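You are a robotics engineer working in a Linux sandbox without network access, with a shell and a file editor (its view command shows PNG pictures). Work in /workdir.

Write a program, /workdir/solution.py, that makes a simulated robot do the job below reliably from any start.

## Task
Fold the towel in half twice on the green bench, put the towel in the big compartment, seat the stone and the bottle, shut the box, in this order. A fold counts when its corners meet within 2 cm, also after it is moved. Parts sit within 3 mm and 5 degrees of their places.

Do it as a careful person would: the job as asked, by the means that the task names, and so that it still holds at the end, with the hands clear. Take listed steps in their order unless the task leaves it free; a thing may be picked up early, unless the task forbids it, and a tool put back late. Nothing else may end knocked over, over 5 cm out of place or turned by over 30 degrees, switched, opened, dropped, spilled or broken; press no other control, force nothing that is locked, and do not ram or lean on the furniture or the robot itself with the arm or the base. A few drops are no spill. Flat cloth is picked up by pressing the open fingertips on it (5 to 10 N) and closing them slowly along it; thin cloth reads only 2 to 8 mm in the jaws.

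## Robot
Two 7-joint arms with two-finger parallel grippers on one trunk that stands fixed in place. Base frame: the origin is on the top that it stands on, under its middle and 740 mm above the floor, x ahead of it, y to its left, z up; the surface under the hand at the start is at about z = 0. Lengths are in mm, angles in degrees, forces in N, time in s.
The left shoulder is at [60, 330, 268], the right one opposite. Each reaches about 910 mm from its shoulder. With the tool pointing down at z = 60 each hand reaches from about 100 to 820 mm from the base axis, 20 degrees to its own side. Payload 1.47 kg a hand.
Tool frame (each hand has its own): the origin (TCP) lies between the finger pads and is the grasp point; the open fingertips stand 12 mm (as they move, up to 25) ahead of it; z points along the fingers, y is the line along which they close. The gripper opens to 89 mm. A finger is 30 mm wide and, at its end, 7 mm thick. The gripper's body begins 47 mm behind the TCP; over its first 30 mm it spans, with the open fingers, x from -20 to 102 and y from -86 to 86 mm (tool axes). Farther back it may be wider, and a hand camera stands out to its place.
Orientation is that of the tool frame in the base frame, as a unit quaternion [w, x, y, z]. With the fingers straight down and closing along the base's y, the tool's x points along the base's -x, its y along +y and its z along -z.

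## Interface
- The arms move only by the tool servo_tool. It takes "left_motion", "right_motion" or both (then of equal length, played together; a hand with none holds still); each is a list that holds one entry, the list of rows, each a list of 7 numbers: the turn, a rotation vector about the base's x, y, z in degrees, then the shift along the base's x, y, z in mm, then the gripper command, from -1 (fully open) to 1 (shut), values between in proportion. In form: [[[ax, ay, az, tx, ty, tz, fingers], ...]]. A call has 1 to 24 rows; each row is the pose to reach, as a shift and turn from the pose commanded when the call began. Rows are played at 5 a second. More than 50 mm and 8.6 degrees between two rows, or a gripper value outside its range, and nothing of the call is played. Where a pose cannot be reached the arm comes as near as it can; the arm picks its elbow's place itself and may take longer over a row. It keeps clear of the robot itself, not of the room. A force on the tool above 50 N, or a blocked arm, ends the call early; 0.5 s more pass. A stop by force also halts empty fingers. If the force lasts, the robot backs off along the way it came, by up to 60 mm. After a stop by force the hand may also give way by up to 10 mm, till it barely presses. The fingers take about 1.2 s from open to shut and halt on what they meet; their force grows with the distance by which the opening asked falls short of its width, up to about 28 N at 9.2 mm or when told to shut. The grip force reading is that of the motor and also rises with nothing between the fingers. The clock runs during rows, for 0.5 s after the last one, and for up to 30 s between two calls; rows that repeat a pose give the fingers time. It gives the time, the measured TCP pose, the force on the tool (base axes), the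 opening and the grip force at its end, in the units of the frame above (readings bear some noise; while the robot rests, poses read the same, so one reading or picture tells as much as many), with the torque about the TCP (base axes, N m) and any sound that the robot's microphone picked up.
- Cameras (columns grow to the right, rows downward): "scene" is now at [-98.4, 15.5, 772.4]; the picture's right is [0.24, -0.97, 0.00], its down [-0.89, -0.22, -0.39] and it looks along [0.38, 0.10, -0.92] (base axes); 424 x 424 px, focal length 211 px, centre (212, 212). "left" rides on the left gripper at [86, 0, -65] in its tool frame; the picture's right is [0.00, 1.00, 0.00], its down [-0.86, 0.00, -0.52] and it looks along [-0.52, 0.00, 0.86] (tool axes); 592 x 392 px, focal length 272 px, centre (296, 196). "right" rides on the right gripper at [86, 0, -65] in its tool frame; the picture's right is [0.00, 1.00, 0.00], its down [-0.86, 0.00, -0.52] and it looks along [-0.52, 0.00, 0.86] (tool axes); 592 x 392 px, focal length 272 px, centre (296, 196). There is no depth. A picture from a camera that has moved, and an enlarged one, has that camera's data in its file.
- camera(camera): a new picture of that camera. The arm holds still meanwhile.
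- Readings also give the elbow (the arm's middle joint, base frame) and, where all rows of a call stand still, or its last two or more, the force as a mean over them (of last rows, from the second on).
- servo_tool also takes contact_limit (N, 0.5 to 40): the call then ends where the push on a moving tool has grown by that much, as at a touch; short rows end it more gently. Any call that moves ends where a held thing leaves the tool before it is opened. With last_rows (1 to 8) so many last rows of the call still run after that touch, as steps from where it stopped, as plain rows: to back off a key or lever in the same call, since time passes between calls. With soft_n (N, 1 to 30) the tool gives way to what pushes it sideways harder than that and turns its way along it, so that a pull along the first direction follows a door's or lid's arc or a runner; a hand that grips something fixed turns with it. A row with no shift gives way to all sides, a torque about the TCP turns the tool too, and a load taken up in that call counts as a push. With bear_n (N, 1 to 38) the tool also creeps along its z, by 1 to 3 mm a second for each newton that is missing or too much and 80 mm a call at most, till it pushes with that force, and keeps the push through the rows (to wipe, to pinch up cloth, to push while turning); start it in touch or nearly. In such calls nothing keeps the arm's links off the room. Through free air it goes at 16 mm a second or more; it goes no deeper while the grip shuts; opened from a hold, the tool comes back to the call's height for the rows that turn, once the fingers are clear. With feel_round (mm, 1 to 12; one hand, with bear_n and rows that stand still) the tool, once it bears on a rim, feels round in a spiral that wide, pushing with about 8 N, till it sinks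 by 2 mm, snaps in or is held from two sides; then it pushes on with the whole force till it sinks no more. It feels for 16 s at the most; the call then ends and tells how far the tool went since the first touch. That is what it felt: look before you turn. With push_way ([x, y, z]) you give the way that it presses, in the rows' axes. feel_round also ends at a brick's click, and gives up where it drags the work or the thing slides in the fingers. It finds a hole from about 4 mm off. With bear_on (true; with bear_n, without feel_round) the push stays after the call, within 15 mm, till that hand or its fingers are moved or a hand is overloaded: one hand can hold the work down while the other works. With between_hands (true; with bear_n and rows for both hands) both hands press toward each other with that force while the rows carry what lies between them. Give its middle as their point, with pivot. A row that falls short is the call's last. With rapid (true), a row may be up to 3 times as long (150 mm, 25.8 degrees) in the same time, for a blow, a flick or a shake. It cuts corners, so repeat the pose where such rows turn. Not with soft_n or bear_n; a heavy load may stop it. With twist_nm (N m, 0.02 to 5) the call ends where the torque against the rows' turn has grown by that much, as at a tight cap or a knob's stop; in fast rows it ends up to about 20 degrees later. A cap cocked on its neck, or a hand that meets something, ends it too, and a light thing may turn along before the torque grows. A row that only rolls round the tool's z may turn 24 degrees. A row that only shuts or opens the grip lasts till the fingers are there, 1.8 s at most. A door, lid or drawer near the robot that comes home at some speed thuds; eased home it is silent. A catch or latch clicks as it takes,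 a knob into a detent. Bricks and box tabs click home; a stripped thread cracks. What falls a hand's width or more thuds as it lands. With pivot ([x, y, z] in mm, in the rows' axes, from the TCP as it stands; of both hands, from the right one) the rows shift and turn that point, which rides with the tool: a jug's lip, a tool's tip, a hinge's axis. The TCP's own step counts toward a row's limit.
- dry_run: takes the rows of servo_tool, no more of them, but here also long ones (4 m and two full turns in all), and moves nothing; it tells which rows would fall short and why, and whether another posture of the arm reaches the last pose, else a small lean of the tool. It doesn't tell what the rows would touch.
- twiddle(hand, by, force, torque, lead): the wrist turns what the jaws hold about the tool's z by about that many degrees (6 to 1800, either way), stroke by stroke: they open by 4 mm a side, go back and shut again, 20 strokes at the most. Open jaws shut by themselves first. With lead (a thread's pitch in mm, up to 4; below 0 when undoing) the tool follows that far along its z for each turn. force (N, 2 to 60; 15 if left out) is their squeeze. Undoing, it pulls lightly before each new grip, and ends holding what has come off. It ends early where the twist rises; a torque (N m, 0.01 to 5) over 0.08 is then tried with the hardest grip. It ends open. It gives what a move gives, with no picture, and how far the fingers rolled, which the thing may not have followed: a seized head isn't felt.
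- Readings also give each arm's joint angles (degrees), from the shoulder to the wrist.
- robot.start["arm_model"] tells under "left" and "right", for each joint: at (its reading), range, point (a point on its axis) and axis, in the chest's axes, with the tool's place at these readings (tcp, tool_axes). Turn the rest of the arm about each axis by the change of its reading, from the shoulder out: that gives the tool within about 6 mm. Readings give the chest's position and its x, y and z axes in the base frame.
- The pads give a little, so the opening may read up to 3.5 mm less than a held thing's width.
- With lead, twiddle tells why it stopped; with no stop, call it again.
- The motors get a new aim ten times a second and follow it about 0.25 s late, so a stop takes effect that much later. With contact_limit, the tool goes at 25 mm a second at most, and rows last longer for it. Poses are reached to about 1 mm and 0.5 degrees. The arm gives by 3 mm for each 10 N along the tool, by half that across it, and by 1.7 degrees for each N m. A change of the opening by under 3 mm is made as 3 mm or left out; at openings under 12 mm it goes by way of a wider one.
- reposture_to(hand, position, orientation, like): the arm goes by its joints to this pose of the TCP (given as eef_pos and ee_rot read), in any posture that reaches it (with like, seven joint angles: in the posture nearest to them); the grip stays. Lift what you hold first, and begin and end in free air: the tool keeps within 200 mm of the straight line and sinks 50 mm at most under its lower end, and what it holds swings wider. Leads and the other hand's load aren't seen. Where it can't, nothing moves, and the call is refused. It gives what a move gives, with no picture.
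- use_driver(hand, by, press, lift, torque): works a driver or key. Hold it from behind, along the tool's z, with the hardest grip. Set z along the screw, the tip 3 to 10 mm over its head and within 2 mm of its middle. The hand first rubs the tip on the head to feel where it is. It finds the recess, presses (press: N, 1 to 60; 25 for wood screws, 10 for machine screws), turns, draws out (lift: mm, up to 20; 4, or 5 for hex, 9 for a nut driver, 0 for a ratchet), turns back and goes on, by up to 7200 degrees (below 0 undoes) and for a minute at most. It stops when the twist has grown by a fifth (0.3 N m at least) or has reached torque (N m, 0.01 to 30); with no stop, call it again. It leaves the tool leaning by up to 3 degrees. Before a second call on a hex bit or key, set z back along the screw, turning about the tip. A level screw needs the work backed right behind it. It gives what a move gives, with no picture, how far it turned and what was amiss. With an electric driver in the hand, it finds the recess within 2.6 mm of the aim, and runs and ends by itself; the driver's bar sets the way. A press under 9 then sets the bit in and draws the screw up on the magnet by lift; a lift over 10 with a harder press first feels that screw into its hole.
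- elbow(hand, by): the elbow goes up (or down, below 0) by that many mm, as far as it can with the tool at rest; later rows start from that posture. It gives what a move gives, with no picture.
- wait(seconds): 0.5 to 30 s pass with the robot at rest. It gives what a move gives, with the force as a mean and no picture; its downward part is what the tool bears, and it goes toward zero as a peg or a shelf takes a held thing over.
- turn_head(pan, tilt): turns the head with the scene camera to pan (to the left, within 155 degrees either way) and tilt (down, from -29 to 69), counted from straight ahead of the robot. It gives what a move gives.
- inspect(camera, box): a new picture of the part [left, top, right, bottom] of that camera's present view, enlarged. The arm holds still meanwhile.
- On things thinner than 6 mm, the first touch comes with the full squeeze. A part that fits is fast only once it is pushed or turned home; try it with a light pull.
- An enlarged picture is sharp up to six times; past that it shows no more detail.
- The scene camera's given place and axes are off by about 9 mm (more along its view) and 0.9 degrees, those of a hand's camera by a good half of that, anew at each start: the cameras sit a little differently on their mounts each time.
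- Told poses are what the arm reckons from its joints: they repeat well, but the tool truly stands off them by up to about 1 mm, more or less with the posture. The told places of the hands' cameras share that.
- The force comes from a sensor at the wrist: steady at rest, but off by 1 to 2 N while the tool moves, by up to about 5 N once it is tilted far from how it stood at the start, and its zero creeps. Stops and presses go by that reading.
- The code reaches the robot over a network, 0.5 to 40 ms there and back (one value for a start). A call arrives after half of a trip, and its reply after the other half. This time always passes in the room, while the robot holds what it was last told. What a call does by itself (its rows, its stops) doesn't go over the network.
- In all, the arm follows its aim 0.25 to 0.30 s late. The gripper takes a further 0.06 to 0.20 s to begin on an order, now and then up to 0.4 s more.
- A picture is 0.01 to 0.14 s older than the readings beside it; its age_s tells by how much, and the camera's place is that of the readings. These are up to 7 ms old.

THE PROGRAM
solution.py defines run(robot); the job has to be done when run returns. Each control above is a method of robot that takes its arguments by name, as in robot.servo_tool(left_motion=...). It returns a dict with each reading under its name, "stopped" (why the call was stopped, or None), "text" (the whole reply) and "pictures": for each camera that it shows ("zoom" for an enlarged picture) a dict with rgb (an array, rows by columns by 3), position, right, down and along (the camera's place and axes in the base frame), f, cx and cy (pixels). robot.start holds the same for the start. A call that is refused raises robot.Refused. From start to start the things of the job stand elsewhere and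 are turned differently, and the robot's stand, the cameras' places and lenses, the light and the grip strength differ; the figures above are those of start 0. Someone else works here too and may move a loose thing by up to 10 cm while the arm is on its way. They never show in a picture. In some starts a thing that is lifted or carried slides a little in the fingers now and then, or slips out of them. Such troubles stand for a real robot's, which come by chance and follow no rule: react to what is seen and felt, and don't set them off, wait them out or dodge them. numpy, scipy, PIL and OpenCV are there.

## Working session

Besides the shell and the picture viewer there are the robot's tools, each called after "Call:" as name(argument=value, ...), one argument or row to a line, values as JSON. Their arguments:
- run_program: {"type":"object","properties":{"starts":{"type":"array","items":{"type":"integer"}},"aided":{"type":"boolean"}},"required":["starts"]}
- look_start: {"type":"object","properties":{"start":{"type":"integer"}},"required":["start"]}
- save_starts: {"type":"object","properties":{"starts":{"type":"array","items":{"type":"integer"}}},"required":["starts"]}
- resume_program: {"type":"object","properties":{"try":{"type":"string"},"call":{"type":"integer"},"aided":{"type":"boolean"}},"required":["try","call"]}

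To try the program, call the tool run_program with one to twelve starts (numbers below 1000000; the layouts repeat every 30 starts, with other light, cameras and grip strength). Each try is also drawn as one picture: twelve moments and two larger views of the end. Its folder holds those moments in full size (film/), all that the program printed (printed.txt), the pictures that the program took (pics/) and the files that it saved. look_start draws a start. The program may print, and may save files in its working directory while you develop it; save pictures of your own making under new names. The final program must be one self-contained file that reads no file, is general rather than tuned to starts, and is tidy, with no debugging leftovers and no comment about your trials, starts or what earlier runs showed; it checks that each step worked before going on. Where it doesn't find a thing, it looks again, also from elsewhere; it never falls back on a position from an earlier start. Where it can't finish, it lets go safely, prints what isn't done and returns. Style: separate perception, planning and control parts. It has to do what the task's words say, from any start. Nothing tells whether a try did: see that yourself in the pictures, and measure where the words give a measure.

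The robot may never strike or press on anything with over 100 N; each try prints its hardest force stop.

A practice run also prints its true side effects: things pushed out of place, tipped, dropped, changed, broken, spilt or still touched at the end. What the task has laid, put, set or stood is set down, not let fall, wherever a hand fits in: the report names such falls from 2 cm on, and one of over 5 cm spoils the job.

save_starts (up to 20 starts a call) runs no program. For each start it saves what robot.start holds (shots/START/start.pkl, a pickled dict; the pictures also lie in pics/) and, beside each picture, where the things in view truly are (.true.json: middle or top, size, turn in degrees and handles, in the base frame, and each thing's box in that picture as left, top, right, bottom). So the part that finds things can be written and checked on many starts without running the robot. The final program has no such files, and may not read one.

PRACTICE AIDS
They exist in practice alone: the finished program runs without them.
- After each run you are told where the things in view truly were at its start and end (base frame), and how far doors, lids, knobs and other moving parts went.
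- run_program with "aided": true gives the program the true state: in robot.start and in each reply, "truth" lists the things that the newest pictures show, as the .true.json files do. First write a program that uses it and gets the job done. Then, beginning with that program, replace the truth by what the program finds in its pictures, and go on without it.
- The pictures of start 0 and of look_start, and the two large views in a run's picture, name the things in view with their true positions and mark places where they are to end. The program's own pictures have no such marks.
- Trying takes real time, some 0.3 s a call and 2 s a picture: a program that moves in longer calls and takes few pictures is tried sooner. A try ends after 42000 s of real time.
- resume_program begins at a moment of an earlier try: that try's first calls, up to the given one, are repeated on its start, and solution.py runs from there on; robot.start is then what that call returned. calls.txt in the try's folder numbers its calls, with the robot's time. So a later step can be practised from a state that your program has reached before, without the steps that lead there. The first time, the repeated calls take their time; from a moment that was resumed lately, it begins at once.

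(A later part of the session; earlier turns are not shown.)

```bash
cd /workdir && cat src/g_strokes.py
```

```text
# ======================================================================================
# Planning: handling the towel
#
# Every step with the towel is a stroke. To spread, halve or stow it, the jaws bite an edge,
# lift the towel till it hangs, take it to a station and lay it down there. The second fold,
# the flip, is made where the towel lies. A shift slides it over the bench under pressed
# fingertips. The frame of a bite faces from the edge into the cloth. A jaw's state is its
# frame, then its height and its tilt.
# ======================================================================================

BITE_DEPTH, CORNER_ROOM, LEAST_SPAN = 15.0, 70.0, 88.0
FULL_SPAN = TOWEL_SIDE - 2 * CORNER_ROOM
HALF_SIDE = TOWEL_SIDE / 2
SPANS = (LEAST_SPAN, FULL_SPAN)
BERTH = {"stone": 50.0, "bottle": 80.0, "lid": 12.0}
TILTS = (0.0, 20.0, -20.0, 40.0, -40.0)


@dataclass(frozen=True)
class Jaw:
    """A hand at the towel's edge, with its camera to the left (side 1) or right (-1) and its wrist leaning that way."""
    hand: str
    side: int
    lean: float = 0.0

    def pose(self, state, opening=3.0):
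        axes = tool_axes(state[..., 2] - 90 * self.side, -self.lean, self.side * state[..., 4])
        tips = at_height(state[..., :2], state[..., 3] + 15 * np.sin(np.radians(abs(self.lean))))
        return Pose(tips - tip_length(opening) * axes[..., 2], axes)


@dataclass(frozen=True)
class Rub:
    """How the fingertips go from a `first` to a `last` opening while they press on the cloth.

    The jaw goes ahead by the part `drift` of that change, and its rear finger stands lower by `heel`.
    `trim` is a tilt that makes up for how the hand is off level.
    """
    first: float
    last: float
    drift: float
    heel: float
    force: float
    trim: float = 0.0

    @property
    def openings(self):
        return np.r_[[self.first] * 3, np.linspace(self.first, self.last, 11), self.last]

    def state(self, frames, opening, height=4.0):
        tilt = self.trim + np.degrees(np.arctan2(self.heel, max(opening + 7, 15)))
        return np.array([(*frame, height, tilt) for frame in placed(frames, self.drift * abs(opening - self.first))])


BITES = {"spread": Rub(42.0, 0.0, 0.2, 1.2, 8.0), "halve": Rub(46.0, 0.0, 0.2, 1.2, 8.0),
         "flip": Rub(55.0, 0.0, 0.35, 2.0, 8.0), "stow": Rub(70.0, 0.0, 0.35, 3.0, 8.0), "shift": Rub(88.0, 88.0, 0.0, 0.0, 8.0)}
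WIPE, PAT = Rub(14.0, 88.0, 0.5, 6.0, 4.0), Rub(0.0, 0.0, 0.0, 0.0, 3.0)


@dataclass(frozen=True)
class Stroke:
    """`kind` is "spread", "halve", "flip", "stow" or "shift"; the jaws hold at `offsets` to the left of the station.

    A spread that goes `to_and_fro` first drags the towel the other way, which opens edges that are tucked under.
    """
    kind: str
    offsets: tuple
    width: float
    length: float = TOWEL_SIDE
    to_and_fro: bool = False

    @property
    def span(self):
        return self.offsets[0] - self.offsets[-1]

    @property
    def side(self):
        return 1 if sum(self.offsets) >= 0 else -1

    @property
    def way(self):
        """(along, height) of the jaws at the station, and for a flip their tilt."""
        if self.kind == "spread":
            top = 360.0 - 0.3 * self.span
            drag = (10.0, 295.0), (200.0, 140.0), (self.length - 10, 100.0)
            return *drag * self.to_and_fro, (self.length, top), (self.length - 215.0, 115.0), (0.0, 7.0)
        if self.kind == "halve":
            return (-25.0, 285.0), (215.0, 115.0), (110.0, 85.0), (31.0, 7.0)
        if self.kind == "flip":
            angles = np.linspace(0, np.pi, 21)
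            return tuple(zip(34 + (self.length - 69) * (1 - np.cos(angles)) / 2, 8 + 4 * angles + 100 * np.sin(angles) ** 1.4,
                             np.interp(angles, (1.25, 2.35), (0.0, -35.0))))
        return (55.0, 280.0), (65.0, 200.0), (20.0, 150.0), (-40.0, 80.0), (-60.0, 16.0)

    @property
    def release(self):
        """How wide the jaws open and how far they go back meanwhile, so that a finger on the cloth stays in place."""
        return {"flip": (50.0, 0.0), "stow": (30.0, 0.0)}.get(self.kind, (58.0, 29.0))

    @property
    def sheet(self):
        """The part of the bench that the cloth sweeps, in the station's frame."""
        first, last = (-25.0, self.length - 10) if self.kind == "spread" else (-25.0, 185.0)
        return Rect(np.array([(first + last) / 2, 0.0]), 0.0, (last - first, self.width))

    @property
    def stances(self):
        """The ways to put the hands on the bites, which are listed from left to right."""
        if not self.span:
            return [(Jaw(hand, side),) for hand in HANDS for side in (1, -1)]
        if self.span < FULL_SPAN:
            ways = [(1, 12.0, -1, 12.0), (1, 0.0, -1, 24.0), (1, 24.0, -1, 0.0)]
        else:
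            ways = [(1, 0.0, -1, 0.0), (1, 0.0, -1, 16.0), (1, 16.0, -1, 0.0), (1, 7.0, 1, 0.0), (-1, 0.0, -1, 7.0)]
        return [(Jaw(hands[0], *way[:2]), Jaw(hands[1], *way[2:])) for hands in (HANDS, HANDS[::-1]) for way in ways]

    def state(self, station, along, height, tilt=0.0):
        return np.array([(*placed(station, along, offset), height, tilt) for offset in self.offsets])

    def middle(self, station):
        """Where the middle of the towel comes to lie."""
        if self.kind == "flip":
            return placed(station, 0.75 * self.length, *self.offsets)[:2]
        return placed(station, 0.0 if self.kind == "stow" else self.sheet.centre[0])[:2]

    def tips(self, station):
        """Frames at which the towel's free corners come to lie, facing into the cloth."""
        if self.kind == "spread":
            return [placed(station, self.length + 30 - 0.3 * self.span, 0.75 * end * self.span, -135 * end) for end in (1, -1)]
        if self.kind == "halve":
            return [placed(station, 0.0, end * HALF_SIDE, -45 * end) for end in (1, -1)]
        return [placed(station, self.length, 0.0, 135 * self.side) if self.kind == "flip" else placed(station, -102.0)]

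    def next_holds(self, frames):
        """The holds that the towel may offer once this stroke has laid it at these stations."""
        if self.kind == "halve":
            return [flipping_hold(placed(frames, 0.0, end * HALF_SIDE, -90 * end), end) for end in (1, -1)]
        if self.kind != "spread":
            return [stowing_hold(*self.tips(frames))] if self.kind == "flip" else []
        if not self.span:
            return [Hold(spreading(LEAST_SPAN, end), [placed(placed(frames, 230, end * 40, -110 * end), 0, across) for across in (44, -44)])
                    for end in (1, -1)]
        edges = [placed(frames, self.length - 50, 0.0, 180), placed(frames, 130, self.side * (self.width / 2 - BITE_DEPTH), -90 * self.side)]
        return [Hold(HALVE, [placed(edge, 0.0, offset) for offset in HALVE.offsets]) for edge in edges]


@dataclass
class Hold:
    """The frames of the bites for a stroke, a cost for how little it promises and, for a flip, its station."""
    stroke: Stroke
    bites: list
    cost: float = 0.0
    station: np.ndarray = None

    def moved(self, origin, goals):
        return replace(self, bites=[moved(bite, origin, goals) for bite in self.bites],
                       station=None if self.station is None else moved(self.station, origin, goals))


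def spreading(span, end, length=325.0, to_and_fro=False):
    """The stroke that lays the towel out from jaws `span` apart, with a corner by the left (end 1) or the right one."""
    width = min(TOWEL_SIDE, span + 150.0)
    outer = min(width / 2 - CORNER_ROOM, span) if span < FULL_SPAN else span / 2
    return Stroke("spread", tuple(sorted({end * outer, end * (outer - span)}, reverse=True)), width, length, to_and_fro)


HALVE = Stroke("halve", (FULL_SPAN / 2, -FULL_SPAN / 2), TOWEL_SIDE)
STOW, SHIFT = Stroke("stow", (0.0,), HALF_SIDE), Stroke("shift", (0.0,), TOWEL_SIDE)


def flipping_hold(station, side, length=TOWEL_SIDE):
    """`station` faces from one pair of tips of the halved towel to the other, with the cloth on its left (side 1) or right."""
    offset = side * HALF_SIDE / 2
    return Hold(Stroke("flip", (offset,), HALF_SIDE, length), [placed(station, BITE_DEPTH, offset)], station=station)


def stowing_hold(tips):
    """`tips` faces from the four tips of the folded towel to its middle."""
    return Hold(STOW, [placed(tips, 21.0)])


def plucking_holds(points, cost=0.0):
    """Holds on the top layer alone, by which the towel falls open however it is folded."""
    return [Hold(spreading(0.0, 1), [np.r_[point, facing]], cost) for point in points for facing in range(0, 360, 45)]


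def unfolding_holds(towel, likely_tips):
    """The holds that bring a rumpled towel nearer to hanging flat from both ends of one edge. A stroke costs about 40."""
    def bite(index):
        return placed(np.r_[towel.at(index), towel.inward(index)], BITE_DEPTH)

    def pair(first, second):
        left, right = bite(min(first, second)), bite(max(first, second))
        facing = heading(left_of(right[:2] - left[:2]))
        return [np.r_[frame[:2], facing + np.clip(wrap(frame[2] - facing), -35, 35)] for frame in (left, right)]

    def hem(index):
        """How likely the outline is an edge of the cloth's own there."""
        return towel.thinness(bite(index)) * (0.3 + 0.7 * towel.free.take(index, mode="wrap"))

    def tip(corner):
        """How likely a corner is one of the cloth's own."""
        thin = max(towel.thinness(placed(np.r_[corner.point, corner.inward], depth)) for depth in (26.0, 45.0))
        expected = any(norm(corner.point - tips[:2]) < 80 for tips in likely_tips)
        return 1 - (1 - np.sqrt(corner.merit) * (0.15 + 0.85 * thin)) * (0.7 if expected else 1.0)

    corners, room = sorted(towel.corners, key=tip)[-5:], int(CORNER_ROOM)
    holds = [Hold(spreading(0.0, 1), [bite(index)], 150 - 25 * hem(index)) for index in range(0, len(towel.outline), 30)]
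    holds += plucking_holds([point for point in towel.prism.lattice(40) if towel.depth_inside(point) > 25], 190.0)
    for corner, way in itertools.product(corners, (1, -1)):
        first, run = corner.index + way * room, towel.smooth_run(corner.index, way)
        holds.append(Hold(spreading(0.0, 1), [bite(first)], 150 - 25 * (tip(corner) + hem(first))))
        for span in SPANS:
            steps = [step for step in range(int(span), int(span) + 60, 4) if span <= norm((bite(first + way * step) - bite(first))[:2]) < span + 25]
            for second in [first + way * step for step in steps[:1] + steps[1:][-1:]]:
                beyond = np.clip(abs(second - corner.index) + 20 - run, 0, 60)
                hope = hem(first) * hem(second) * (0.5 + 0.5 * tip(corner)) * (1 - beyond / 200)
                cost = 135 - 10 * (tip(corner) + hem(first) + hem(second)) - hope * (33 + 0.16 * span)
                holds.append(Hold(spreading(span, way), pair(first, second), cost))
    for start, end in itertools.permutations(corners, 2):
        chord, arc = end.point - start.point, (end.index - start.index) % len(towel.outline)
        skews = np.abs(wrap(np.array([start.inward - 45, end.inward - 135]) - heading(chord)))
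        if 200 < norm(chord) < TOWEL_SIDE + 12 and arc < 400 and skews.max() < 35:
            first, second = start.index + room, start.index + arc - room
            whole = np.mean([hem(start.index + step) for step in range(25, arc - 20, 25)]) / (1 + ((arc - TOWEL_SIDE) / 20) ** 4)
            hope = max(np.sqrt(tip(start) * tip(end) * hem(first) * hem(second)), whole)
            holds.append(Hold(HALVE, pair(first, second), 120 * (1 - hope) + 0.1 * (TOWEL_SIDE - norm(chord)) + 0.2 * skews.sum()))
    return holds


def folded_holds(towel, stroke, station):
    """The next holds on a towel that a stroke has folded at a station; none if its outline is not that of the fold."""
    middle = np.r_[towel.prism.centre, station[2] + wrap(towel.prism.yaw - station[2], 90.0)]
    size = np.ptp(np.percentile(towel.seen_from(middle), (8, 92), axis=0), axis=0)
    excess = size - (HALF_SIDE, stroke.width)
    note("folded?", excess, towel.area / size.prod())
    if (excess > 22).any() or (excess < -22).any() or not 0.9 < towel.area / size.prod() < 1.06:
        return []
    if stroke.kind == "flip":
        return [stowing_hold(towel.square_corner(placed(middle, size[0] / 2, -stroke.side * size[1] / 2, 135 * stroke.side)))]
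    tips = {end: towel.square_corner(placed(middle, -size[0] / 2, end * size[1] / 2, -45 * end))[:2] for end in (1, -1)}
    holds = [flipping_hold(np.r_[tips[end], heading(tips[-end] - tips[end])], end, norm(tips[1] - tips[-1])) for end in tips]
    return [replace(hold, bites=[placed(bite, towel.edge_ahead(bite, 15.0) + BITE_DEPTH) for bite in hold.bites]) for hold in holds]


def arm_margin(hand, joints, room, opening):
    """How far a working arm is from its limits and from the room."""
    tool = arm_chain(hand, joints)[2]
    prisms = [prism for prism in (*room.prisms.values(), *FEET[:2], *FEET[4:]) if (tool.point[..., 2] < prism.height + 100).any()]
    points = gripper_points(opening)
    from_shoulder = (norm(arm_spheres(hand, joints) - SHOULDER[other(hand)]) - SPHERE_RADII).min(-1)
    return np.min([3 * (joint_slack(joints) - 3), reach_slack(joints) - 3, room_gap(hand, joints, room.walls) - 13,
                   3 * things_gap(tool, points, prisms), things_gap(tool, points, FEET[2:4]) - 21,
                   np.nan_to_num(from_shoulder - 148), 2 * np.nan_to_num(80 - np.abs(joints[..., 4]))], axis=0)


def pair_margin(joints):
    """How far the working arms are from each other, or the one from the resting other."""
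    gap = arms_gap({**{hand: resting_posture(hand) for hand in HANDS}, **joints})
    return 5 * (gap - 4) if len(joints) == 2 else 2 * (gap - 33)


def poise(stance, frames, height, tilts, room, opening=3.0):
    """Tilts each jaw at its frames so as to give its arm most room. Returns the states, the margins and the windings.

    A winding counts the full turns by which a wrist differs from its jaw's facing; it cannot change on the way.
    """
    frames = np.array(frames)
    states = np.concatenate([frames, np.broadcast_to([height, 0.0], frames.shape[:2] + (2,))], -1)
    joints, margins = np.full(frames.shape[:2] + (7,), np.nan), np.full(frames.shape[:2], -99.0)
    for (index, jaw), tilt in itertools.product(enumerate(stance), tilts):
        tight = np.flatnonzero((margins[index] < 25) & (margins[:index] > 0).all(0))
        trial = upright_posture(jaw.hand, jaw.pose(np.c_[states[index, tight, :4], np.full(len(tight), tilt)], opening))
        tight, trial = tight[np.isfinite(trial[:, 0])], trial[np.isfinite(trial[:, 0])]
        margin = arm_margin(jaw.hand, trial, room, opening)
        better = margin > margins[index, tight] + 4
        states[index, tight[better], 4] = tilt
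        joints[index, tight[better]], margins[index, tight[better]] = trial[better], margin[better]
    margin = np.minimum(margins.min(0), pair_margin({jaw.hand: postures for jaw, postures in zip(stance, joints)}))
< truncated lines 282-318 >
... """The least margin of the arms as they follow the jaws through these states."""
    rows = glide(states, 45.0)
    postures = {jaw.hand: follow(jaw.hand, joints[jaw.hand], jaw.pose(rows[:, index], opening)) for index, jaw in enumerate(stance)}
    return min([pair_margin(postures).min()] + [arm_margin(hand, postures[hand], room, opening).min() for hand in postures])


def postures_at(stance, state):
    return {jaw.hand: upright_posture(jaw.hand, jaw.pose(own)) for jaw, own in zip(stance, state)}


@dataclass
class Course:
    """A planned stroke: the jaws' states from the bite till they hang at the station, and from there till they let go."""
    stroke: Stroke
    stance: tuple
    station: np.ndarray
    carry: list
    lay: list
    cost: float

    def sweeps(self, towel, points):
        """How far points lie from the part of the bench that the towel and the jaws pass over."""
        spots = [towel.outline]
        spots += [jaw.pose(state).outward(gripper_points(56.0))[:36, :2] for jaw, state in zip(self.stance, self.carry[0])]
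        if self.stroke.kind == "flip":
            spots.append(self.stance[0].pose(self.lay[-1][0]).outward(gripper_points(FULL_OPENING))[:42, :2])
        elif self.stroke is SHIFT:
            spots += [moved(at_height(point, 0.0), self.carry[0][0, :3], glide(self.carry + self.lay, 40.0)[:, 0, :3])[:, :2]
                      for point in towel.outline[::20]]
        elif self.stroke.kind in ("spread", "halve"):
            spots += [self.carry[-2][:, :2].mean(0) + 0.3 * self.stroke.width * direction(np.arange(0, 360, 45)),
                      np.array([placed(self.station, *corner)[:2] for corner in self.stroke.sheet.corners()])]
        hull = cv2.convexHull(np.concatenate(spots).astype(np.float32))[:, 0]
        normals = -left_of(unit(np.roll(hull, -1, 0) - hull))
        return (points @ normals.T - (hull * normals).sum(1)).max(-1)


class StrokePlanner:
    """Finds for a hold the hands and the station from which the later strokes can be made too."""

    SHIFTING, IN_THE_WAY = 16.0, {"stone": 5.0, "bottle": 5.0, "lid": 8.0}

    def __init__(self, room, box):
        room = room.without("towel", *SEATS)
        self.box, self.room = box, room.with_open_box()
        self.grid = Grid(room.bench.centre, np.ptp(room.bench.corners(), axis=0) / 2 + 60, 8.0)
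        self.clearance = room.clearance(self.grid.points)
        self.frames, self.stations = {}, {}

    @staticmethod
    def _sheets(stroke, frames):
        return np.stack([placed(frames, *point)[..., :2] for point in stroke.sheet.lattice(50)], -2)

    def _free_frames(self, stroke):
        """The stations at which the cloth has room, how much, and the cost of the strokes that would follow."""
        if stroke is STOW:
            centre = self.box.pose.outward(at_height(COMPARTMENT.centre, 0.0))
            return np.array([(*centre[:2], self.box.yaw + turned) for turned in range(45, 360, 90)]), np.full(4, 99.0), np.zeros(4)
        frames = np.array(list(itertools.product(range(0, 680, 22), range(-506, 507, 22), range(0, 360, 15))), float)
        middles = placed(frames, stroke.sheet.centre[0])[:, :2]
        frames = frames[np.max([norm(middles - SHOULDER[hand][:2]) for hand in HANDS], axis=0) < 760]
        margins = self.grid.read(self.clearance, self._sheets(stroke, frames), -99.0).min(1)
        free = np.flatnonzero(margins > 0)
        free = free[np.linspace(0, len(free) - 1, min(len(free), 2500)).astype(int)]
        onward = np.array([self._costs(hold) for hold in stroke.next_holds(frames[free])])
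        onward = np.minimum(onward - onward.min(initial=999.0), 2 * self.SHIFTING)
        return frames[free], margins[free], onward.min(0) if stroke is HALVE else onward.mean(0)

    def _workable(self, stroke, stance):
        """The stations at which a stance can make a stroke, their costs and the hands' difference in winding."""
        if stroke not in self.frames:
            self.frames[stroke] = self._free_frames(stroke)
        if (stroke, stance) not in self.stations:
            (frames, margins, onward), first = self.frames[stroke], None
            for key in ((stroke.way[-1][0] - stroke.release[1], 45.0), *stroke.way[::-1]):
                _, margin, winding = self._poise_at(stroke, stance, frames, key)
                first = winding if first is None else first
                keep = (margin > 0) & (winding == first).all(0)
                frames, margins, onward, first = frames[keep], np.minimum(margins, margin)[keep], onward[keep], first[:, keep]
            self.stations[stroke, stance] = frames, tightness(margins) + onward, first[0] - first[-1]
        return self.stations[stroke, stance]

    def _poise_at(self, stroke, stance, frames, key):
        along, height = key
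        tilts, opening = (TILTS, 3.0) if height > 50 else (TILTS[:3 if stroke.kind == "spread" else 1], 30.0)
        return poise(stance, [placed(frames, along, offset) for offset in stroke.offsets], height, tilts, self.room, opening)

    def _passing(self, stance, keys):
        """What it costs a hand to pass one (frames, height, tilt, opening) after another."""
        _, margins, turns = zip(*(poise(stance, [frames], height, [tilt], self.room, opening) for frames, height, tilt, opening in keys))
        return tightness(np.min(margins, axis=0) * (np.ptp(turns, axis=0)[0] == 0))

    def _taking(self, hold, stance):
        """For holds with arrays of frames: the jaws' first states, and what it costs a stance to make the stroke."""
        stroke = hold.stroke
        bitten, margin, winding = poise(stance, hold.bites, 0.0, TILTS[:1], self.room, BITES[stroke.kind].first + 6)
        if stroke.kind == "flip":
            keys = [(BITE_DEPTH, 0.0, 0.0, 60.0), (stroke.length - 25, 0.0, 0.0, 70.0)] + [(*key, 30.0) for key in stroke.way[10::5]]
            return [bitten], self._passing(stance, [(placed(hold.station, along, *stroke.offsets), *rest) for along, *rest in keys])
        inward, height = stroke.way[0][1] * np.array((0.3, 0.95) if stroke is STOW else (0.12, 0.6))
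        lifted, good = bitten.copy(), margin > 0
        ahead = inward * np.mean([direction(frames[good, 2]) for frames in hold.bites], axis=0)
        lifted[:, good], high, high_winding = poise(stance, [frames[good] + at_height(ahead, 0.0) for frames in hold.bites], height, TILTS, self.room)
        margin[good] = np.where((high_winding == winding[:, good]).all(0), np.minimum(margin[good], high), 0.0)
        _, costs, twists = self._workable(stroke, stance)
        laying = np.array([costs[twists == twist].min(initial=np.inf) for twist in (0, 1, 2, -2, -1)])[(winding[0] - winding[-1]).clip(-2, 2)]
        return [bitten, lifted], tightness(margin) + sum(jaw.lean ** 2 for jaw in stance) / 80 + laying

    def _costs(self, hold):
        """For holds with arrays of frames: the cost of the stroke in the best stance, and after a flip that of stowing."""
        costs = np.min([self._taking(hold, stance)[1] for stance in hold.stroke.stances], axis=0)
        if hold.stroke.kind == "flip":
            costs += np.minimum(self._costs(*hold.stroke.next_holds(hold.station)), 3 * self.SHIFTING)
        return costs

    def onward(self, stroke, stance, carry, joints, span, loose, dread=1.0):
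        """The best course for jaws that start from these postures, pass the states `carry` and then keep a span, or None.

        `dread` weighs the cost of having loose things in the way.
        """
        frames, costs, twists = self._workable(stroke, stance)
        winding, sheets = windings(stance, carry[0], [joints[jaw.hand] for jaw in stance]), self._sheets(stroke, frames)
        costs = np.where(twists == winding[0] - winding[-1], costs + norm(frames[:, :2] - carry[0][0, :2]) / 150, np.inf)
        for name, prism in loose.items():
            costs += dread * self.IN_THE_WAY[name] * (prism.distance(sheets).min(-1, initial=999) < BERTH[name])
        for _ in range(12):
            if not np.isfinite(costs).any():
                break
            best = costs.argmin()
            keys = [self._poise_at(stroke, stance, frames[best:best + 1], key) for key in stroke.way]
            unwind = 360.0 * (keys[0][2][0, 0] - winding[0])
            lay = [widened(states[:, 0] + [0, 0, unwind, 0, 0], span) for states, _, _ in keys]
            middle = glide([carry[-1], lay[0]], 10.0)
            middle = middle[len(middle) // 2]
            middle[:, 3] = lay[0][:, 3]
            leaving = np.c_[placed(lay[-1], -stroke.release[1]), lay[-1][:, 3:] + [60.0, 0]]
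            for pull in (0.0, 0.3, 0.6):
                via = middle + np.r_[pull * ((420.0, 0.0) - middle[:, :2].mean(0)), 0, 0, 0]
                if way_margin(stance, joints, [*carry, via, *lay, leaving], self.room) > 0:
                    return Course(stroke, stance, frames[best] + [0, 0, unwind], [*carry, via, lay[0]], lay[1:], costs[best])
            costs[(norm(frames[:, :2] - frames[best, :2]) < 40) & (np.abs(wrap(frames[:, 2] - frames[best, 2])) < 20)] = np.inf
        return None

    def _course(self, hold, stance, carry, loose):
        joints = postures_at(stance, carry[0])
        if hold.stroke.kind != "flip":
            return self.onward(hold.stroke, stance, carry, joints, hold.stroke.span, loose)
        states = carry + [hold.stroke.state(hold.station, *key) for key in hold.stroke.way]
        if way_margin(stance, joints, states[::3] + states[-1:], self.room) > 0:
            return Course(hold.stroke, stance, hold.station, states[:17], states[17:], 0.0)
        return None

    def _shifts(self, hold, towel):
        """Courses that slide the towel to where a hold can be taken with room to spare."""
        middle = np.mean(hold.bites, axis=0)
        start = placed(middle, 45.0, 0.0, 90.0) if hold.stroke.kind in ("spread", "halve") else np.r_[towel.prism.centre, middle[2]]
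        steps = np.array(list(itertools.product(range(-360, 361, 30), range(-360, 361, 30), range(-180, 181, 18))), float)
        rim = at_height(towel.outline[::30], 0.0)
        first, midway, last = (-np.min([self.grid.read(self.clearance, moved(point, start, start + part * steps), -99.0) for point in rim], axis=0)
                               for part in (0.0, 0.5, 1.0))
        allowed = 30.0 if hold.stroke.kind in ("spread", "halve") else -5.0
        keep = (midway < np.maximum(1.5 * allowed, first + 5)) & (last < allowed)
        steps, costs = steps[keep], (norm(steps[:, :2]) / 40 + np.abs(steps[:, 2]) / 12 + 0.2 * (midway.clip(0) + (last + 10).clip(0)))[keep]
        for slip in ((0, 0, 0), (18, 18, 12), (-18, -18, 12), (18, -18, -12), (-18, 18, -12)):
            costs = costs + self._costs(hold.moved(start, start + steps + slip)).clip(max=90.0 if any(slip) else np.inf) / 5
            keep = np.argsort(costs)[:min(np.isfinite(costs).sum(), 600)]
            steps, costs = steps[keep], costs[keep]
        for stance, turned in itertools.product(SHIFT.stances, (0.0, 45.0, -45.0)) if len(steps) else ():
            totals = costs + abs(turned) / 10 + self._passing(stance, [(start + part * steps + [0, 0, turned], 0.0, 0.0, FULL_OPENING) for part in (0, 0.5, 1)])
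            states = [np.r_[start + part * steps[totals.argmin()] + [0, 0, turned], 0.0, 0.0][None] for part in (0, 1)]
            if np.isfinite(totals.min()) and way_margin(stance, postures_at(stance, states[0]), states, self.room, FULL_OPENING) > 0:
                yield Course(SHIFT, stance, states[1][0, :3], states[:1], states[1:], hold.cost + totals.min())

    def courses(self, holds, towel, loose, shifts_made):
        """Courses for these holds or towards them, the most promising first. `loose` has the things that can be put aside."""
        options = []
        for stroke in {hold.stroke for hold in holds}:
            group = [hold for hold in holds if hold.stroke == stroke]
            joined = Hold(stroke, list(np.swapaxes([hold.bites for hold in group], 0, 1)), station=np.array([hold.station for hold in group]))
            takings = [self._taking(joined, stance) for stance in stroke.stances]
            later = np.nan_to_num(self._costs(joined)) - np.nan_to_num(np.min([costs for _, costs in takings], axis=0))
            for stance, (carry, costs) in zip(stroke.stances, takings):
                options += [(group[index].cost + costs[index] + later[index], group[index], stance, [states[:, index] for states in carry])
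                            for index in np.flatnonzero(np.isfinite(costs))]
        shifting = self.SHIFTING * (1 + shifts_made)
        options += [(hold.cost + shifting + 15, hold, None, None) for hold in sorted(holds, key=lambda hold: hold.cost)[:4]]
        while options:
            options.sort(key=lambda option: -option[0])
            cost, hold, stance, carry = options.pop()
            if hold is None:
                yield carry
            elif stance is None:
                options += [(course.cost + shifting, None, None, course) for course in self._shifts(hold, towel)]
            elif course := self._course(hold, stance, carry, loose):
                yield replace(course, cost=cost)


def plan_approach(course, room):
    """Postures just over the bites, as (hand, joints) in the order in which the hands can go there, or None."""
    over, opening = course.carry[0] + [0, 0, 0, 85.0, 0], BITES[course.stroke.kind].first
    span = norm(over[0, :2] - over[-1, :2])
    for apart, order in itertools.product((0, 50, 100, 160), itertools.permutations(range(len(over)))):
        postures, approach = {hand: resting_posture(hand) for hand in HANDS}, []
        for index in order:
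            hand, state = course.stance[index].hand, widened(over, span + apart * len(approach))[index]
            joints = upright_posture(hand, course.stance[index].pose(state))
            refused = any(arm == hand and np.abs(joints - posture).max() < 2 for arm, posture in room.refused)
            if refused or arm_margin(hand, joints, room, opening) <= 0 or arms_gap({**postures, hand: joints}) < 33 or not find_route(
                    hand, postures[hand], joints, lambda trial: posture_gap(hand, trial, room, postures[other(hand)], opening), room):
                break
            postures[hand] = joints
            approach.append((hand, joints))
        else:
            return approach
    return None


def plan_parking(thing, course, towel, room):
    """A carry that takes a thing out of a course's way, and as far as can be out of the reach that the hands share."""
    def cost_of(points):
        shared = np.max([norm(points - SHOULDER[hand][:2]) for hand in HANDS], axis=0).min(1)
        return 0.3 * (850 - shared).clip(0) + 3 * (BERTH[thing.name] + 25 - course.sweeps(towel, points).min(1)).clip(0)

    carries = (plan_carry(thing, goals, costs, room) for goals, costs in free_poses(thing, room, cost_of))
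    return next((carry for carry in carries if carry), None)
```

```bash
cd /workdir && cat src/j_folder.py; cat dev/tail.py dev/build.py
```

```text
class Folder:
    """Handles the towel. `stroke` is the last one that laid it down, at the frame `station`."""

    def __init__(self, place, packer):
        self.place, self.arms, self.eyes, self.packer = place, place.arms, place.eyes, packer
        self.planner = StrokePlanner(place.room, place.things["box"])
        self.stance = self.state = self.stroke = self.station = self.middle = None
        self.failed_bites, self.shifts_made = [], 0

    @property
    def hands(self):
        return [jaw.hand for jaw in self.stance]

    @property
    def joints(self):
        return {hand: self.arms.joints(hand) for hand in self.hands}

    @property
    def span(self):
        return norm(self.state[0, :2] - self.state[-1, :2])

    @property
    def holding(self):
        return [self.arms.opening[hand] < 1 and self.arms.width(hand) > 0.8 for hand in self.hands]

    @property
    def loose(self):
        return {name: thing.prism for name, thing in self.place.things.items() if name in SEATS}

    def _check_grip(self):
        if not all(self.holding):
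            raise Trouble("the towel is not in the fingers")

    def _see(self, hand):
        return Towel([self.eyes.look(hand)], self.place.bench)

    def _play(self, states, openings=None, **options):
        openings = [self.arms.opening[self.hands[0]]] * len(states) if openings is None else openings
        paths = {jaw.hand: [jaw.pose(state[index], max(opening, 3.0)) for state, opening in zip(states, openings)]
                 for index, jaw in enumerate(self.stance)}
        touched = self.arms.play(paths, dict.fromkeys(paths, openings), lenient=True, **options)
        self.state = states[-1].copy()
        return touched

    def _glide(self, states, step, settle=0, **options):
        return self._play([*glide([self.state, *states], step), *[states[-1]] * settle], **options)

    def _at_height(self, height):
        return np.c_[self.state[:, :3], np.full(len(self.state), height), self.state[:, 4]]

    def _tip_height(self):
        return self.arms.pose(self.hands[0]).outward([0, 0, tip_length(0.0)])[2]

    def _choose(self, holds):
        """The best course for one of the holds, with the loose things taken out of its way."""
        place = self.place
        covered = [name for name, prism in self.loose.items() if place.towel.depth_inside(prism.centre) > 0]
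        spots = self.failed_bites + [self.loose[name].centre for name in covered] * 3
        holds = [replace(hold, cost=hold.cost + 25 * sum(norm(bite[:2] - spot) < 35 for bite in hold.bites for spot in spots))
                 for hold in holds]
        for course in self.planner.courses(holds, place.towel, self.loose, self.shifts_made):
            approach = plan_approach(course, place.room.without(*SEATS))
            if approach:
                for name in SEATS:
                    if name not in covered:
                        self._clear(name, course)
                return course, approach
        raise Trouble("the hands do not get at the towel")

    def _clear(self, name, course):
        place = self.place
        berth = BERTH[name] if course.stroke.kind in ("spread", "halve") else BERTH[name] / 4
        for _ in range(6):
            if name not in place.things or course.sweeps(place.towel, place.things[name].prism.lattice(15)).min() > berth:
                return
            with contextlib.suppress(Trouble):
                place.measure(name)
                self.packer.put_aside(name, lambda thing: plan_parking(thing, course, place.towel, place.room))

    def _touch(self, frames, rub):
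        """Brings the fingertips down on the cloth. Returns the force and the moment on the first hand just before."""
        self._glide([rub.state(frames, rub.first, 44.0)], 20.0, settle=3)
        idle = self.arms.load(self.hands[0])
        self._glide([rub.state(frames, rub.first)], 6.0, contact_limit=6.0)
        tips = [self.arms.pose(jaw.hand).point - jaw.pose(state, rub.first).point for jaw, state in zip(self.stance, self.state)]
        if np.max(tips, axis=0)[2] > 14:
            raise Trouble("the fingers met something under the towel")
        return idle

    def _level(self, frames, rub, idle):
        """Tilts a jaw till both of its fingers press. Returns the rub with that tilt."""
        for _ in range(4):
            self._play([rub.state(frames, rub.first, 2.0)] * 4, bear_n=rub.force)
            force, moment = self.arms.load(self.hands[0]) - idle
            moment = moment + np.cross(tip_length(rub.first) * UP, force)
            on_heel = moment[:2] @ left_of(direction(frames[0, 2])) / max(force[2], 2.0) / (rub.first / 2 + 3.5)
            note("level", rub.trim, on_heel, force[2])
            if abs(on_heel) < 0.4:
                break
            rub = replace(rub, trim=rub.trim - np.degrees(0.6 * np.clip(on_heel, -1.2, 1.2) / (rub.first + 7)))
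        return rub

    def _rub(self, frames, rub):
        self._play([rub.state(frames, opening) for opening in rub.openings], rub.openings, bear_n=rub.force)

    def _take_hold(self, course, approach):
        arms, place, rub, frames = self.arms, self.place, BITES[course.stroke.kind], course.carry[0][:, :3]
        place.rest(other(approach[0][0]))
        place.rise(approach[0][0])
        arms.grip({hand: rub.first for hand, _ in approach})
        for hand, joints in approach:
            place.go(hand, joints)
        self.stance, self.state = course.stance, course.carry[0] + [0, 0, 0, 75.0, 0]
        arms.move({jaw.hand: jaw.pose(state, rub.first) for jaw, state in zip(self.stance, self.state)}, step=20.0)
        idle = self._touch(frames, rub)
        if not place.towel.is_seen_by(self.eyes.look(self.hands[0])):
            raise Trouble("the towel is not where it was")
        if course.stroke is not SHIFT:
            self._rub(frames, self._level(frames, rub, idle) if course.stroke.kind in ("flip", "stow") else rub)
            self._play([self.state] * 3)
            note("bitten", [(arms.width(hand), arms.reply[hand + "_gripper_force"]) for hand in self.hands])
            self._check_grip()
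            if max(map(arms.width, self.hands)) > 20:
                raise Trouble("the fingers hold more than cloth")

    def _slide(self, course):
        """Slides the towel over the bench."""
        start = course.carry[0][0, :3]
        self._play([self._at_height(2.0)] * 3, bear_n=6.0)
        self._glide(course.lay, 12.0, settle=1, bear_n=6.0)
        self.middle = moved(np.r_[self.place.towel.prism.centre, 0.0], start, course.station)[:2]
        self.station = self.stroke and moved(self.station, start, course.station)
        self.shifts_made += 1

    def _stretch(self, most):
        """Draws the jaws apart till the edge is taut. Returns their span, or 0 if it stays slack."""
        start, room = self.state, self.planner.room
        spans = np.arange(most, self.span, -12.0)
        span = next((span for span in spans if way_margin(self.stance, self.joints, [start, widened(start, span)], room) > 0), None)
        if span is None or not self._glide([widened(start, span)], 1.8, contact_limit=3.0):
            return 0.0
        tips = [self.arms.pose(hand).outward([0, 0, tip_length(3.0)])[:2] for hand in self.hands]
        self.state = widened(start, norm(tips[0] - tips[1]) - 2.0)
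        self.arms.move({jaw.hand: jaw.pose(state) for jaw, state in zip(self.stance, self.state)}, lenient=True)
        return norm(tips[0] - tips[1])

    def _release(self, stroke):
        """Opens the jaws, rising so that a tilted one does not dig in, and lifts them off."""
        (opening, back), parts = stroke.release, np.linspace(0, 1, 7)[1:]
        rise = np.abs(np.sin(np.radians(self.state[:, 4:]))) * (opening / 2, 0.0)
        self._play([np.c_[placed(self.state, -back * part), self.state[:, 3:] + rise * part] for part in parts], opening * parts)
        self._glide([self._at_height(70.0)], 15.0)

    def _lift(self, course):
        """Lifts what was bitten; lays it back if a layer of a folded towel stays behind."""
        if course.stroke.kind in ("flip", "stow"):
            bite = course.carry[0][0, :3]
            way = course.carry[1:12] if course.stroke is not STOW else [STOW.state(bite, *key) for key in ((28.0, 12.0), (85.0, 80.0))]
            self._glide(way, 32.0, settle=2)
            patch = Rect(bite[:2], bite[2], (16.0, 16.0)).lattice(4)
            behind = share_of(self.eyes.look(self.hands[0]), "towel", at_height(patch, 1.0))
            tw(f"peeled {behind:.2f}", bite)
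            if behind > 0.5:
                self._glide(way[::-1], 24.0)
                self._play([BITES[course.stroke.kind].state(bite[None], opening, 10.0) for opening in range(0, 56, 11)], range(0, 56, 11))
                raise Trouble("a layer of the towel stayed behind")
        self._glide(course.carry[12 if course.stroke.kind == "flip" else 1:], 32.0, settle=2)

    def _spread(self, course):
        """Draws the hanging towel out over the bench, at a station that suits the span that it is held by."""
        widths = sorted(SPANS, key=lambda width: abs(width - self.span)) if self.span and all(self.holding) else ()
        for width, (length, to_and_fro) in itertools.product(widths, ((325.0, True), (325.0, False), (240.0, False))):
            stroke = spreading(width, course.stroke.side, length, to_and_fro and width == FULL_SPAN)
            onward = self.planner.onward(stroke, self.stance, [self.state], self.joints, min(self.span, width + 28), self.loose, dread=12.0)
            if onward:
                course = onward
                self._glide(course.carry[1:], 32.0, settle=2)
                break
        else:
            self._glide([course.carry[-1]], 32.0)
        self._glide([widened(state, self.span) for state in course.lay], 20.0, settle=1)
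        self._check_grip()
        self._release(course.stroke)
        return course.stroke, course.station

    def _halve(self, course):
        """Lays the lower half on the bench and, if its corners lie flat, the held edge on its edge."""
        station, hanging = course.station, self.state
        for _ in range(2):
            self._glide([widened(state, self.span) for state in course.lay[:-1]], 24.0, settle=1)
            self._check_grip()
            left, right = (self._see(hand).corner_near(tips[:2], tips[2], 75.0) for hand, tips in zip(self.hands, HALVE.tips(station)))
            note("resting", [corner and (corner.point, round(corner.merit, 2)) for corner in (left, right)]); tw("resting", station)
            if left and right and norm(right.point - left.point) > TOWEL_SIDE - 22:
                station = np.r_[(left.point + right.point) / 2, station[2] + wrap(heading(left_of(right.point - left.point)) - station[2])]
                tw("aim", station)
                along, height = HALVE.way[-1]
                self._glide([widened(HALVE.state(station, *key), self.span) for key in ((along + 15, height + 28), (along, height))], 14.0, settle=1)
                self._check_grip()
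                self._release(HALVE)
                return HALVE, station
            self._glide([hanging], 32.0, settle=2)
        return self._spread(course)

    def _hover(self, frame, rub):
        self._glide([rub.state(frame[None], rub.first, 60.0)], 30.0)
        self._play([self.state], [rub.first])

    def _feel(self, frame):
        """Pats a spot with the shut fingertips. Returns the height at which they come to rest."""
        self._hover(frame, PAT)
        self._touch(frame[None], PAT)
        self._play([self._at_height(self._tip_height())] * 5, bear_n=PAT.force)
        height = self._tip_height()
        self._glide([self._at_height(60.0)], 30.0)
        return height

    def _flip(self, course):
        """Lays the held end on the other one, following that if it slides, and wipes it flat."""
        stroke, hand = course.stroke, self.hands[0]
        self._check_grip()
        tips = self._see(hand).square_corner(*stroke.tips(course.station))
        station = placed(np.r_[tips[:2], course.station[2]], -stroke.length)
        along, height, tilt = stroke.way[-1]
        self._glide([stroke.state(station, along - 15, height + 28, tilt)], 14.0)
        for _ in range(3):
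            self._glide([stroke.state(station, along, height, tilt)], 14.0, settle=1)
            self._check_grip()
            slid = -self._see(hand).edge_ahead(placed(station, stroke.length, *stroke.offsets, 180.0), 60.0)
            tw(f"landed {slid:.0f}", placed(station, stroke.length))
            if slid < 3.0:
                break
            station = placed(station, min(slid, 20.0))
        self._release(stroke)
        self._hover(placed(station, stroke.length - 85.0, 45.0 * stroke.side), WIPE)
        self.eyes.look(hand); tw("released", placed(station, stroke.length))
        frames = self.state[:, :3]
        self._touch(frames, WIPE)
        self._rub(frames, WIPE)
        self._glide([self._at_height(80.0)], 20.0)
        station = placed(np.r_[self._see(hand).square_corner(tips)[:2], station[2]], -stroke.length)
        tw("wiped", placed(station, stroke.length))
        heights = [self._feel(placed(station, stroke.length + 7 - depth, (depth - 15) * stroke.side)) for depth in (22.0, 16.0, -12.0)]
        self.eyes.look(hand); tw(f"felt {np.subtract(heights, heights[-1])}", placed(station, stroke.length))
        return stroke, station

    def _stow(self, course):
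        self._glide(course.lay, 20.0, settle=1)
        self._check_grip()
        self._release(STOW)
        self.eyes.look(self.hands[0]); tw("released", course.station)
        heights = [self._feel(placed(course.station, -along)) for along in (0.0, 55.0, 72.0, 84.0)]
        self.eyes.look(self.hands[0]); tw(f"felt {np.array(heights)}", course.station)
        return STOW, course.station

    def _lay(self, course):
        """Lays the hanging towel down. Returns the stroke that was made and the frame at which it was."""
        taut_span = self._stretch(FULL_SPAN + 19) if self.span and all(self.holding) else 0.0
        note("span", taut_span)
        if course.stroke is HALVE and taut_span > FULL_SPAN - 11:
            return self._halve(course)
        return {"flip": self._flip, "stow": self._stow}.get(course.stroke.kind, self._spread)(course)

    def let_go(self):
        """Opens the fingers close over whatever is under them and takes the hands up."""
        arms = self.arms
        if not self.stance:
            return
        for hand in itertools.compress(self.hands, self.holding):
            if arms.aim[hand].point[2] > 60:
                with contextlib.suppress(Trouble):
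                    arms.move({hand: arms.aim[hand].at(50.0)}, step=10.0, lenient=True, contact_limit=6.0)
        hands, self.stance = self.hands, None
        if min(arms.opening[hand] for hand in hands) < 30:
            arms.grip(dict.fromkeys(hands, 56.0), rows=4)
        middle = np.mean([arms.aim[hand].point for hand in hands], axis=0)
        with contextlib.suppress(Trouble):
            arms.move({hand: arms.aim[hand].shifted(max(100 - middle[2], 1.0) * UP) for hand in hands}, step=20.0, lenient=True)
            arms.move({hand: arms.aim[hand].shifted(25 * UP + 20 * unit(arms.aim[hand].point - middle)) for hand in hands}, lenient=True)

    def find_holds(self):
        """Looks at the towel. Returns the holds that take it further: to the next fold if the last one is good."""
        near, self.middle = self.middle, None
        towel = self.place.find_towel(near)
        holds = folded_holds(towel, self.stroke, self.station) if self.stroke and self.stroke.kind in ("halve", "flip") else []
        return holds or unfolding_holds(towel, self.stroke.tips(self.station) if self.stroke else [])

    def make(self, holds):
        """Makes the stroke of the best of these holds, or slides the towel to where it can be made."""
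        course, approach = self._choose(holds)
        note("COURSE", course.stroke, course.stance, course.cost, course.carry[0][:, :3].round().tolist(), course.station)
        self.failed_bites += list(course.carry[0][:, :2])
        try:
            self._take_hold(course, approach)
            if course.stroke is SHIFT:
                self._slide(course)
            else:
                self._lift(course)
                self.stroke, self.station = self._lay(course)
                self.middle, self.shifts_made = self.stroke.middle(self.station), 0
            self.failed_bites = []
        finally:
            self.let_go()
import sys, time, pickle, traceback, functools
np.set_printoptions(precision=1, suppress=True, linewidth=220)
_S = dict(t0=time.time(), truth={}, n=0, place=None, calls=0)
def note(*a):
    p = _S['place']
    with open('log.txt', 'a') as f: print(f"[{_S['calls']} {p.arms.reply['time'] if p else 0:.0f}s]", *[round(float(x), 2) if isinstance(x, (float, np.floating)) else x for x in a], file=f)
class Spy:
    def __init__(s, r): s.r = r; s.start = r.start; s.Refused = r.Refused
    def __getattr__(s, k):
        def call(**kw):
            _S['calls'] += 1
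            out = getattr(s.r, k)(**kw)
            for t in out.get('truth') or []: _S['truth'][t['name']] = t
            if out['stopped'] and 'as much as' not in out['stopped']: note('STOP', k, out['stopped'])
            for l in out['text'].split('\n'):
                if 'sound' in l or 'thud' in l or 'heard' in l or 'reach' in l: note('TEXT', l)
            if k in ('camera', 'inspect'):
                p = _S['place']; pic = list(out['pictures'].values())[0]; m = p.eyes.mounts[kw['camera']]
                pickle.dump(dict(pic=pic, cam=kw['camera'], mount=np.median(m, 0) if m else np.zeros(6), truth=out.get('truth'), tool={h: (p.arms.pose(h).point, p.arms.pose(h).axes, p.arms.width(h)) for h in HANDS}), open(f"v{_S['calls']:03d}.pkl", 'wb'))
                pk = _S.get('packer')
                if pk and pk.name and out.get('truth'):
                    t = [t for t in out['truth'] if t['name'] == NAMES[pk.name]]
                    if t:
                        t = t[0]; c = pk.held.pose.outward([0, 0, t['size'][2] / 2])
                        note('INHAND', pk.name, (np.array(t['centre']) - c) @ p.arms.pose(pk.hand).axes, 'yaw', 0 if pk.name == 'bottle' else wrap(t['yaw'] - pk.held.yaw, 180), 'tilt', t['tilt'], 'w', p.arms.width(pk.hand))
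            return out
        return call
NAMES = {'box': 'cleaning kit box', 'lid': 'kit box lid', 'stone': 'oilstone', 'bottle': 'dropper bottle'}
def brief(x):
    if isinstance(x, Thing): return f"{x.name}@{x.pose.point} {x.yaw:.1f}{'' if x.upright else ' lying'}"
    if isinstance(x, Carry): return f"carry {x.hand} to {x.goal.point} worth {x.worth:.0f}"
    if isinstance(x, (tuple, list)): return '(' + ','.join(brief(y) for y in x) + ')'
    if isinstance(x, (float, np.floating)): return f'{x:.2f}'
    if isinstance(x, (str, int, bool, np.bool_, np.ndarray)) or x is None: return str(x)
    return '.'
def trace(owner, name):
    f = owner[name] if isinstance(owner, dict) else getattr(owner, name)
    @functools.wraps(f)
    def g(*a, **k):
        t = time.process_time(); out = f(*a, **k); note(name, *[x for x in a if isinstance(x, str)], '->', brief(out), f'cpu {time.process_time()-t:.1f}'); return out
    owner.__setitem__(name, g) if isinstance(owner, dict) else setattr(owner, name, g)
def _init(s, *a):
    Exception.__init__(s, *a); note('TROUBLE', *a); _S.setdefault('troubles', []).append(str(a[0])[:60])
Trouble.__init__ = _init
import glob,sys
src=''.join(open(f).read() for f in sorted(glob.glob('/workdir/src/[a-z]_*.py')))
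open('/workdir/dev/lib.py','w').write(src)
if len(sys.argv)>1:
    extra='' if sys.argv[1]=='final' else ''.join('\n\n'+open(f).read() for f in sys.argv[1:])
    open('/workdir/solution.py','w').write(src+extra)
```

```bash
cd /workdir && sed -n 1,175p src/h_control.py
```

```text
# ======================================================================================
# Control
# ======================================================================================

class Arms:
    """Moves the arms and keeps the last readings and the commanded poses."""

    ROWS_PER_CALL = 21

    def __init__(self, robot):
        self.robot = robot
        self.reply = robot.start
        self.aim = {hand: self.pose(hand) for hand in HANDS}
        self.opening = {hand: min(self.width(hand) + 0.1, FULL_OPENING) for hand in HANDS}
        self.refused = []

    def pose(self, hand):
        w, x, y, z = self.reply[f"{hand}_ee_rot"]
        return Pose(np.array(self.reply[f"{hand}_eef_pos"], float), Rotation.from_quat([x, y, z, w]).as_matrix())

    def joints(self, hand):
        return np.array(self.reply[f"{hand}_joint angles"], float) * JOINT_SIGNS[hand]

    def width(self, hand):
        return float(self.reply[f"{hand}_grip_width"])

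    def force(self, hand):
        return np.array(self.reply[f"{hand}_wrist_force"], float)

    def load(self, hand):
        """The force on the tool and the moment about its origin, in N and N mm."""
        return np.array([self.reply[f"{hand}_wrist_force"], self.reply[f"{hand}_moment"]], float) * [[1], [1000]]

    def _rows(self, hand, poses, openings):
        """The rows for these poses; a hand that has fallen behind catches up over several of them."""
        aim, last, rows = self.aim[hand], self.aim[hand], []
        for pose, opening in zip(poses, openings):
            shift, swing = pose.point - last.point, turn_vector(pose.axes @ last.axes.T)
            part = 1 / max(1.0, norm(shift) / 49.0, norm(swing) / 8.5)
            last = Pose(last.point + part * shift, turn_matrix(part * swing) @ last.axes)
            rows.append([*turn_vector(last.axes @ aim.axes.T), *(last.point - aim.point), np.clip(1 - 2 * opening / FULL_OPENING, -1, 1)])
        return [np.array(rows).tolist()]

    def play(self, paths, openings=None, lenient=False, **options):
        """Plays a list of poses for each given hand. Returns whether a touch that was asked for ended it.

        With `lenient` the hands go on when something leaves their fingers or they fall a little short of a pose.
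        """
        count = max(len(path) for path in paths.values())
        paths = {hand: list(path) + [path[-1]] * (count - len(path)) for hand, path in paths.items()}
        grips = {hand: np.broadcast_to((openings or self.opening)[hand], count) for hand in paths}
        first = 0
        while first < count:
            part = slice(first, min(first + self.ROWS_PER_CALL, count))
            motions = {f"{hand}_motion": self._rows(hand, paths[hand][part], grips[hand][part]) for hand in paths}
            try:
                self.reply = self.robot.servo_tool(**motions, **options)
            except self.robot.Refused as refusal:
                raise Trouble(f"a move was refused: {refusal}")
            stopped = self.reply["stopped"] or ""
            hitch = re.search(r"row (\d+).*left the tool", stopped) if stopped else re.search(r"out of reach.*?row (\d+)", self.reply["text"])
            first = min(first + max(int(hitch[1]), 1), part.stop) if hitch else part.stop
            for hand in paths:
                self.opening[hand] = float(grips[hand][first - 1])
                lost = stopped or hitch or "bear_n" in options or "soft_n" in options
                self.aim[hand] = self.pose(hand) if lost else paths[hand][first - 1]
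            if "as much as was asked" in stopped or "feel_round" in options:
                return True
            near = all(norm(self.pose(hand).point - paths[hand][first - 1].point) < (80 if stopped else 30) for hand in paths)
            if (stopped or hitch) and not (lenient and hitch and near):
                raise Trouble(stopped or "out of reach")
        return False

    def move(self, goals, step=45.0, settle=0, **options):
        """Takes the given hands on straight ways to their goals, all arriving together."""
        count = max(len(straight(self.aim[hand], goal, step)) for hand, goal in goals.items())
        return self.play({hand: straight(self.aim[hand], goal, count=count) + [goal] * settle
                          for hand, goal in goals.items()}, **options)

    def shift(self, hand, shift, **options):
        return self.move({hand: self.aim[hand].shifted(shift)}, **options)

    def settle(self, hand, goal):
        """Moves to `goal` and takes up what the arm falls short of it."""
        self.move({hand: goal}, settle=1)
        pose = self.pose(hand)
        self.move({hand: Pose(2 * goal.point - pose.point, goal.axes @ pose.axes.T @ goal.axes)}, settle=1)

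    def grip(self, openings, rows=1):
        ramps = {hand: np.linspace(self.opening[hand], opening, rows + 1)[1:] for hand, opening in openings.items()}
        self.play({hand: [self.aim[hand]] * rows for hand in openings}, ramps, lenient=True)

    def open(self, hand):
        if self.opening[hand] < FULL_OPENING - 0.5:
            self.grip({hand: FULL_OPENING})

    def reposture(self, hand, joints):
        pose = arm_chain(hand, joints)[2]
        x, y, z, w = Rotation.from_matrix(pose.axes).as_quat()
        try:
            self.reply = self.robot.reposture_to(hand=hand, position=pose.point.tolist(), orientation=[w, x, y, z],
                                                 like=(joints * JOINT_SIGNS[hand]).tolist())
        except self.robot.Refused as refusal:
            self.refused.append((hand, joints))
            raise Trouble(f"a posture was refused: {refusal}")
        arrived = norm(self.pose(hand).point - pose.point) < 4.0
        self.aim[hand] = pose if arrived else self.pose(hand)
        if self.reply["stopped"] or not arrived:
            raise Trouble(self.reply["stopped"] or "the arm did not reach its posture")

    def wait(self, seconds):
        self.reply = self.robot.wait(seconds=seconds)


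class Eyes:
    """Takes the pictures and learns how the cameras sit on their mounts."""

    def __init__(self, arms):
        self.arms = arms
        self.mounts = {name: [] for name in (*HANDS, "scene")}
        self.last = {}

    def _view(self, name, picture):
        mount = np.median(self.mounts[name], axis=0) if self.mounts[name] else np.zeros(6)
        return View(picture, mount, self.last[name].bench_tint if name in self.last else None)

    def look(self, name):
        view = self._view(name, self.arms.robot.camera(camera=name)["pictures"][name])
        if name in HANDS and self.arms.width(name) > FULL_OPENING - 1 and len(self.mounts[name]) < 7:
            mount = hand_camera_mount(view, self.arms.pose(name), self.arms.width(name))
            if mount is not None:
                self.mounts[name].append(mount)
                view = view.mounted(np.median(self.mounts[name], axis=0))
        self.last[name] = view
        return view

    def enlarge(self, name, points):
        """A new picture of that part of a camera's last view in which these points lie."""
        whole = self.last[name]
        pixels, size = whole.project(points), np.array(whole.rgb.shape[1::-1])
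        sides = size * min((np.ptp(pixels, axis=0) / size).max(), 1.0)
        first = ((pixels.min(0) + pixels.max(0) - sides) / 2).clip(0, size - sides)
        box = [int(value) for value in (*first, *(first + sides))]
        return self._view(name, self.arms.robot.inspect(camera=name, box=box)["pictures"]["zoom"])


class Workplace:
    """Keeps what is known about the bench and takes the hands safely about it."""

    def __init__(self, robot):
        self.arms = Arms(robot)
        self.eyes = Eyes(self.arms)
        self.bench = self.wall = self.towel = None
        self.things = {}

    @property
    def room(self):
        prisms = {name: thing.prism for name, thing in self.things.items()}
        if self.towel is not None:
            prisms["towel"] = self.towel.prism
        point, normal = self.wall
        return Room(self.bench, [(point + normal * (20.0 if self.eyes.mounts["scene"] else 50.0), normal)], prisms,
                    self.arms.refused)

    def go(self, hand, joints, load=None):
        arms = self.arms
        room = self.room.without(load.name) if load else self.room
        points = arms.pose(hand).inward(load.skin) if load else None

        def gap_of(postures):
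            return posture_gap(hand, postures, room, arms.joints(other(hand)), arms.width(hand), points)

        if np.abs(joints - arms.joints(hand)).max() > 1.0:
```

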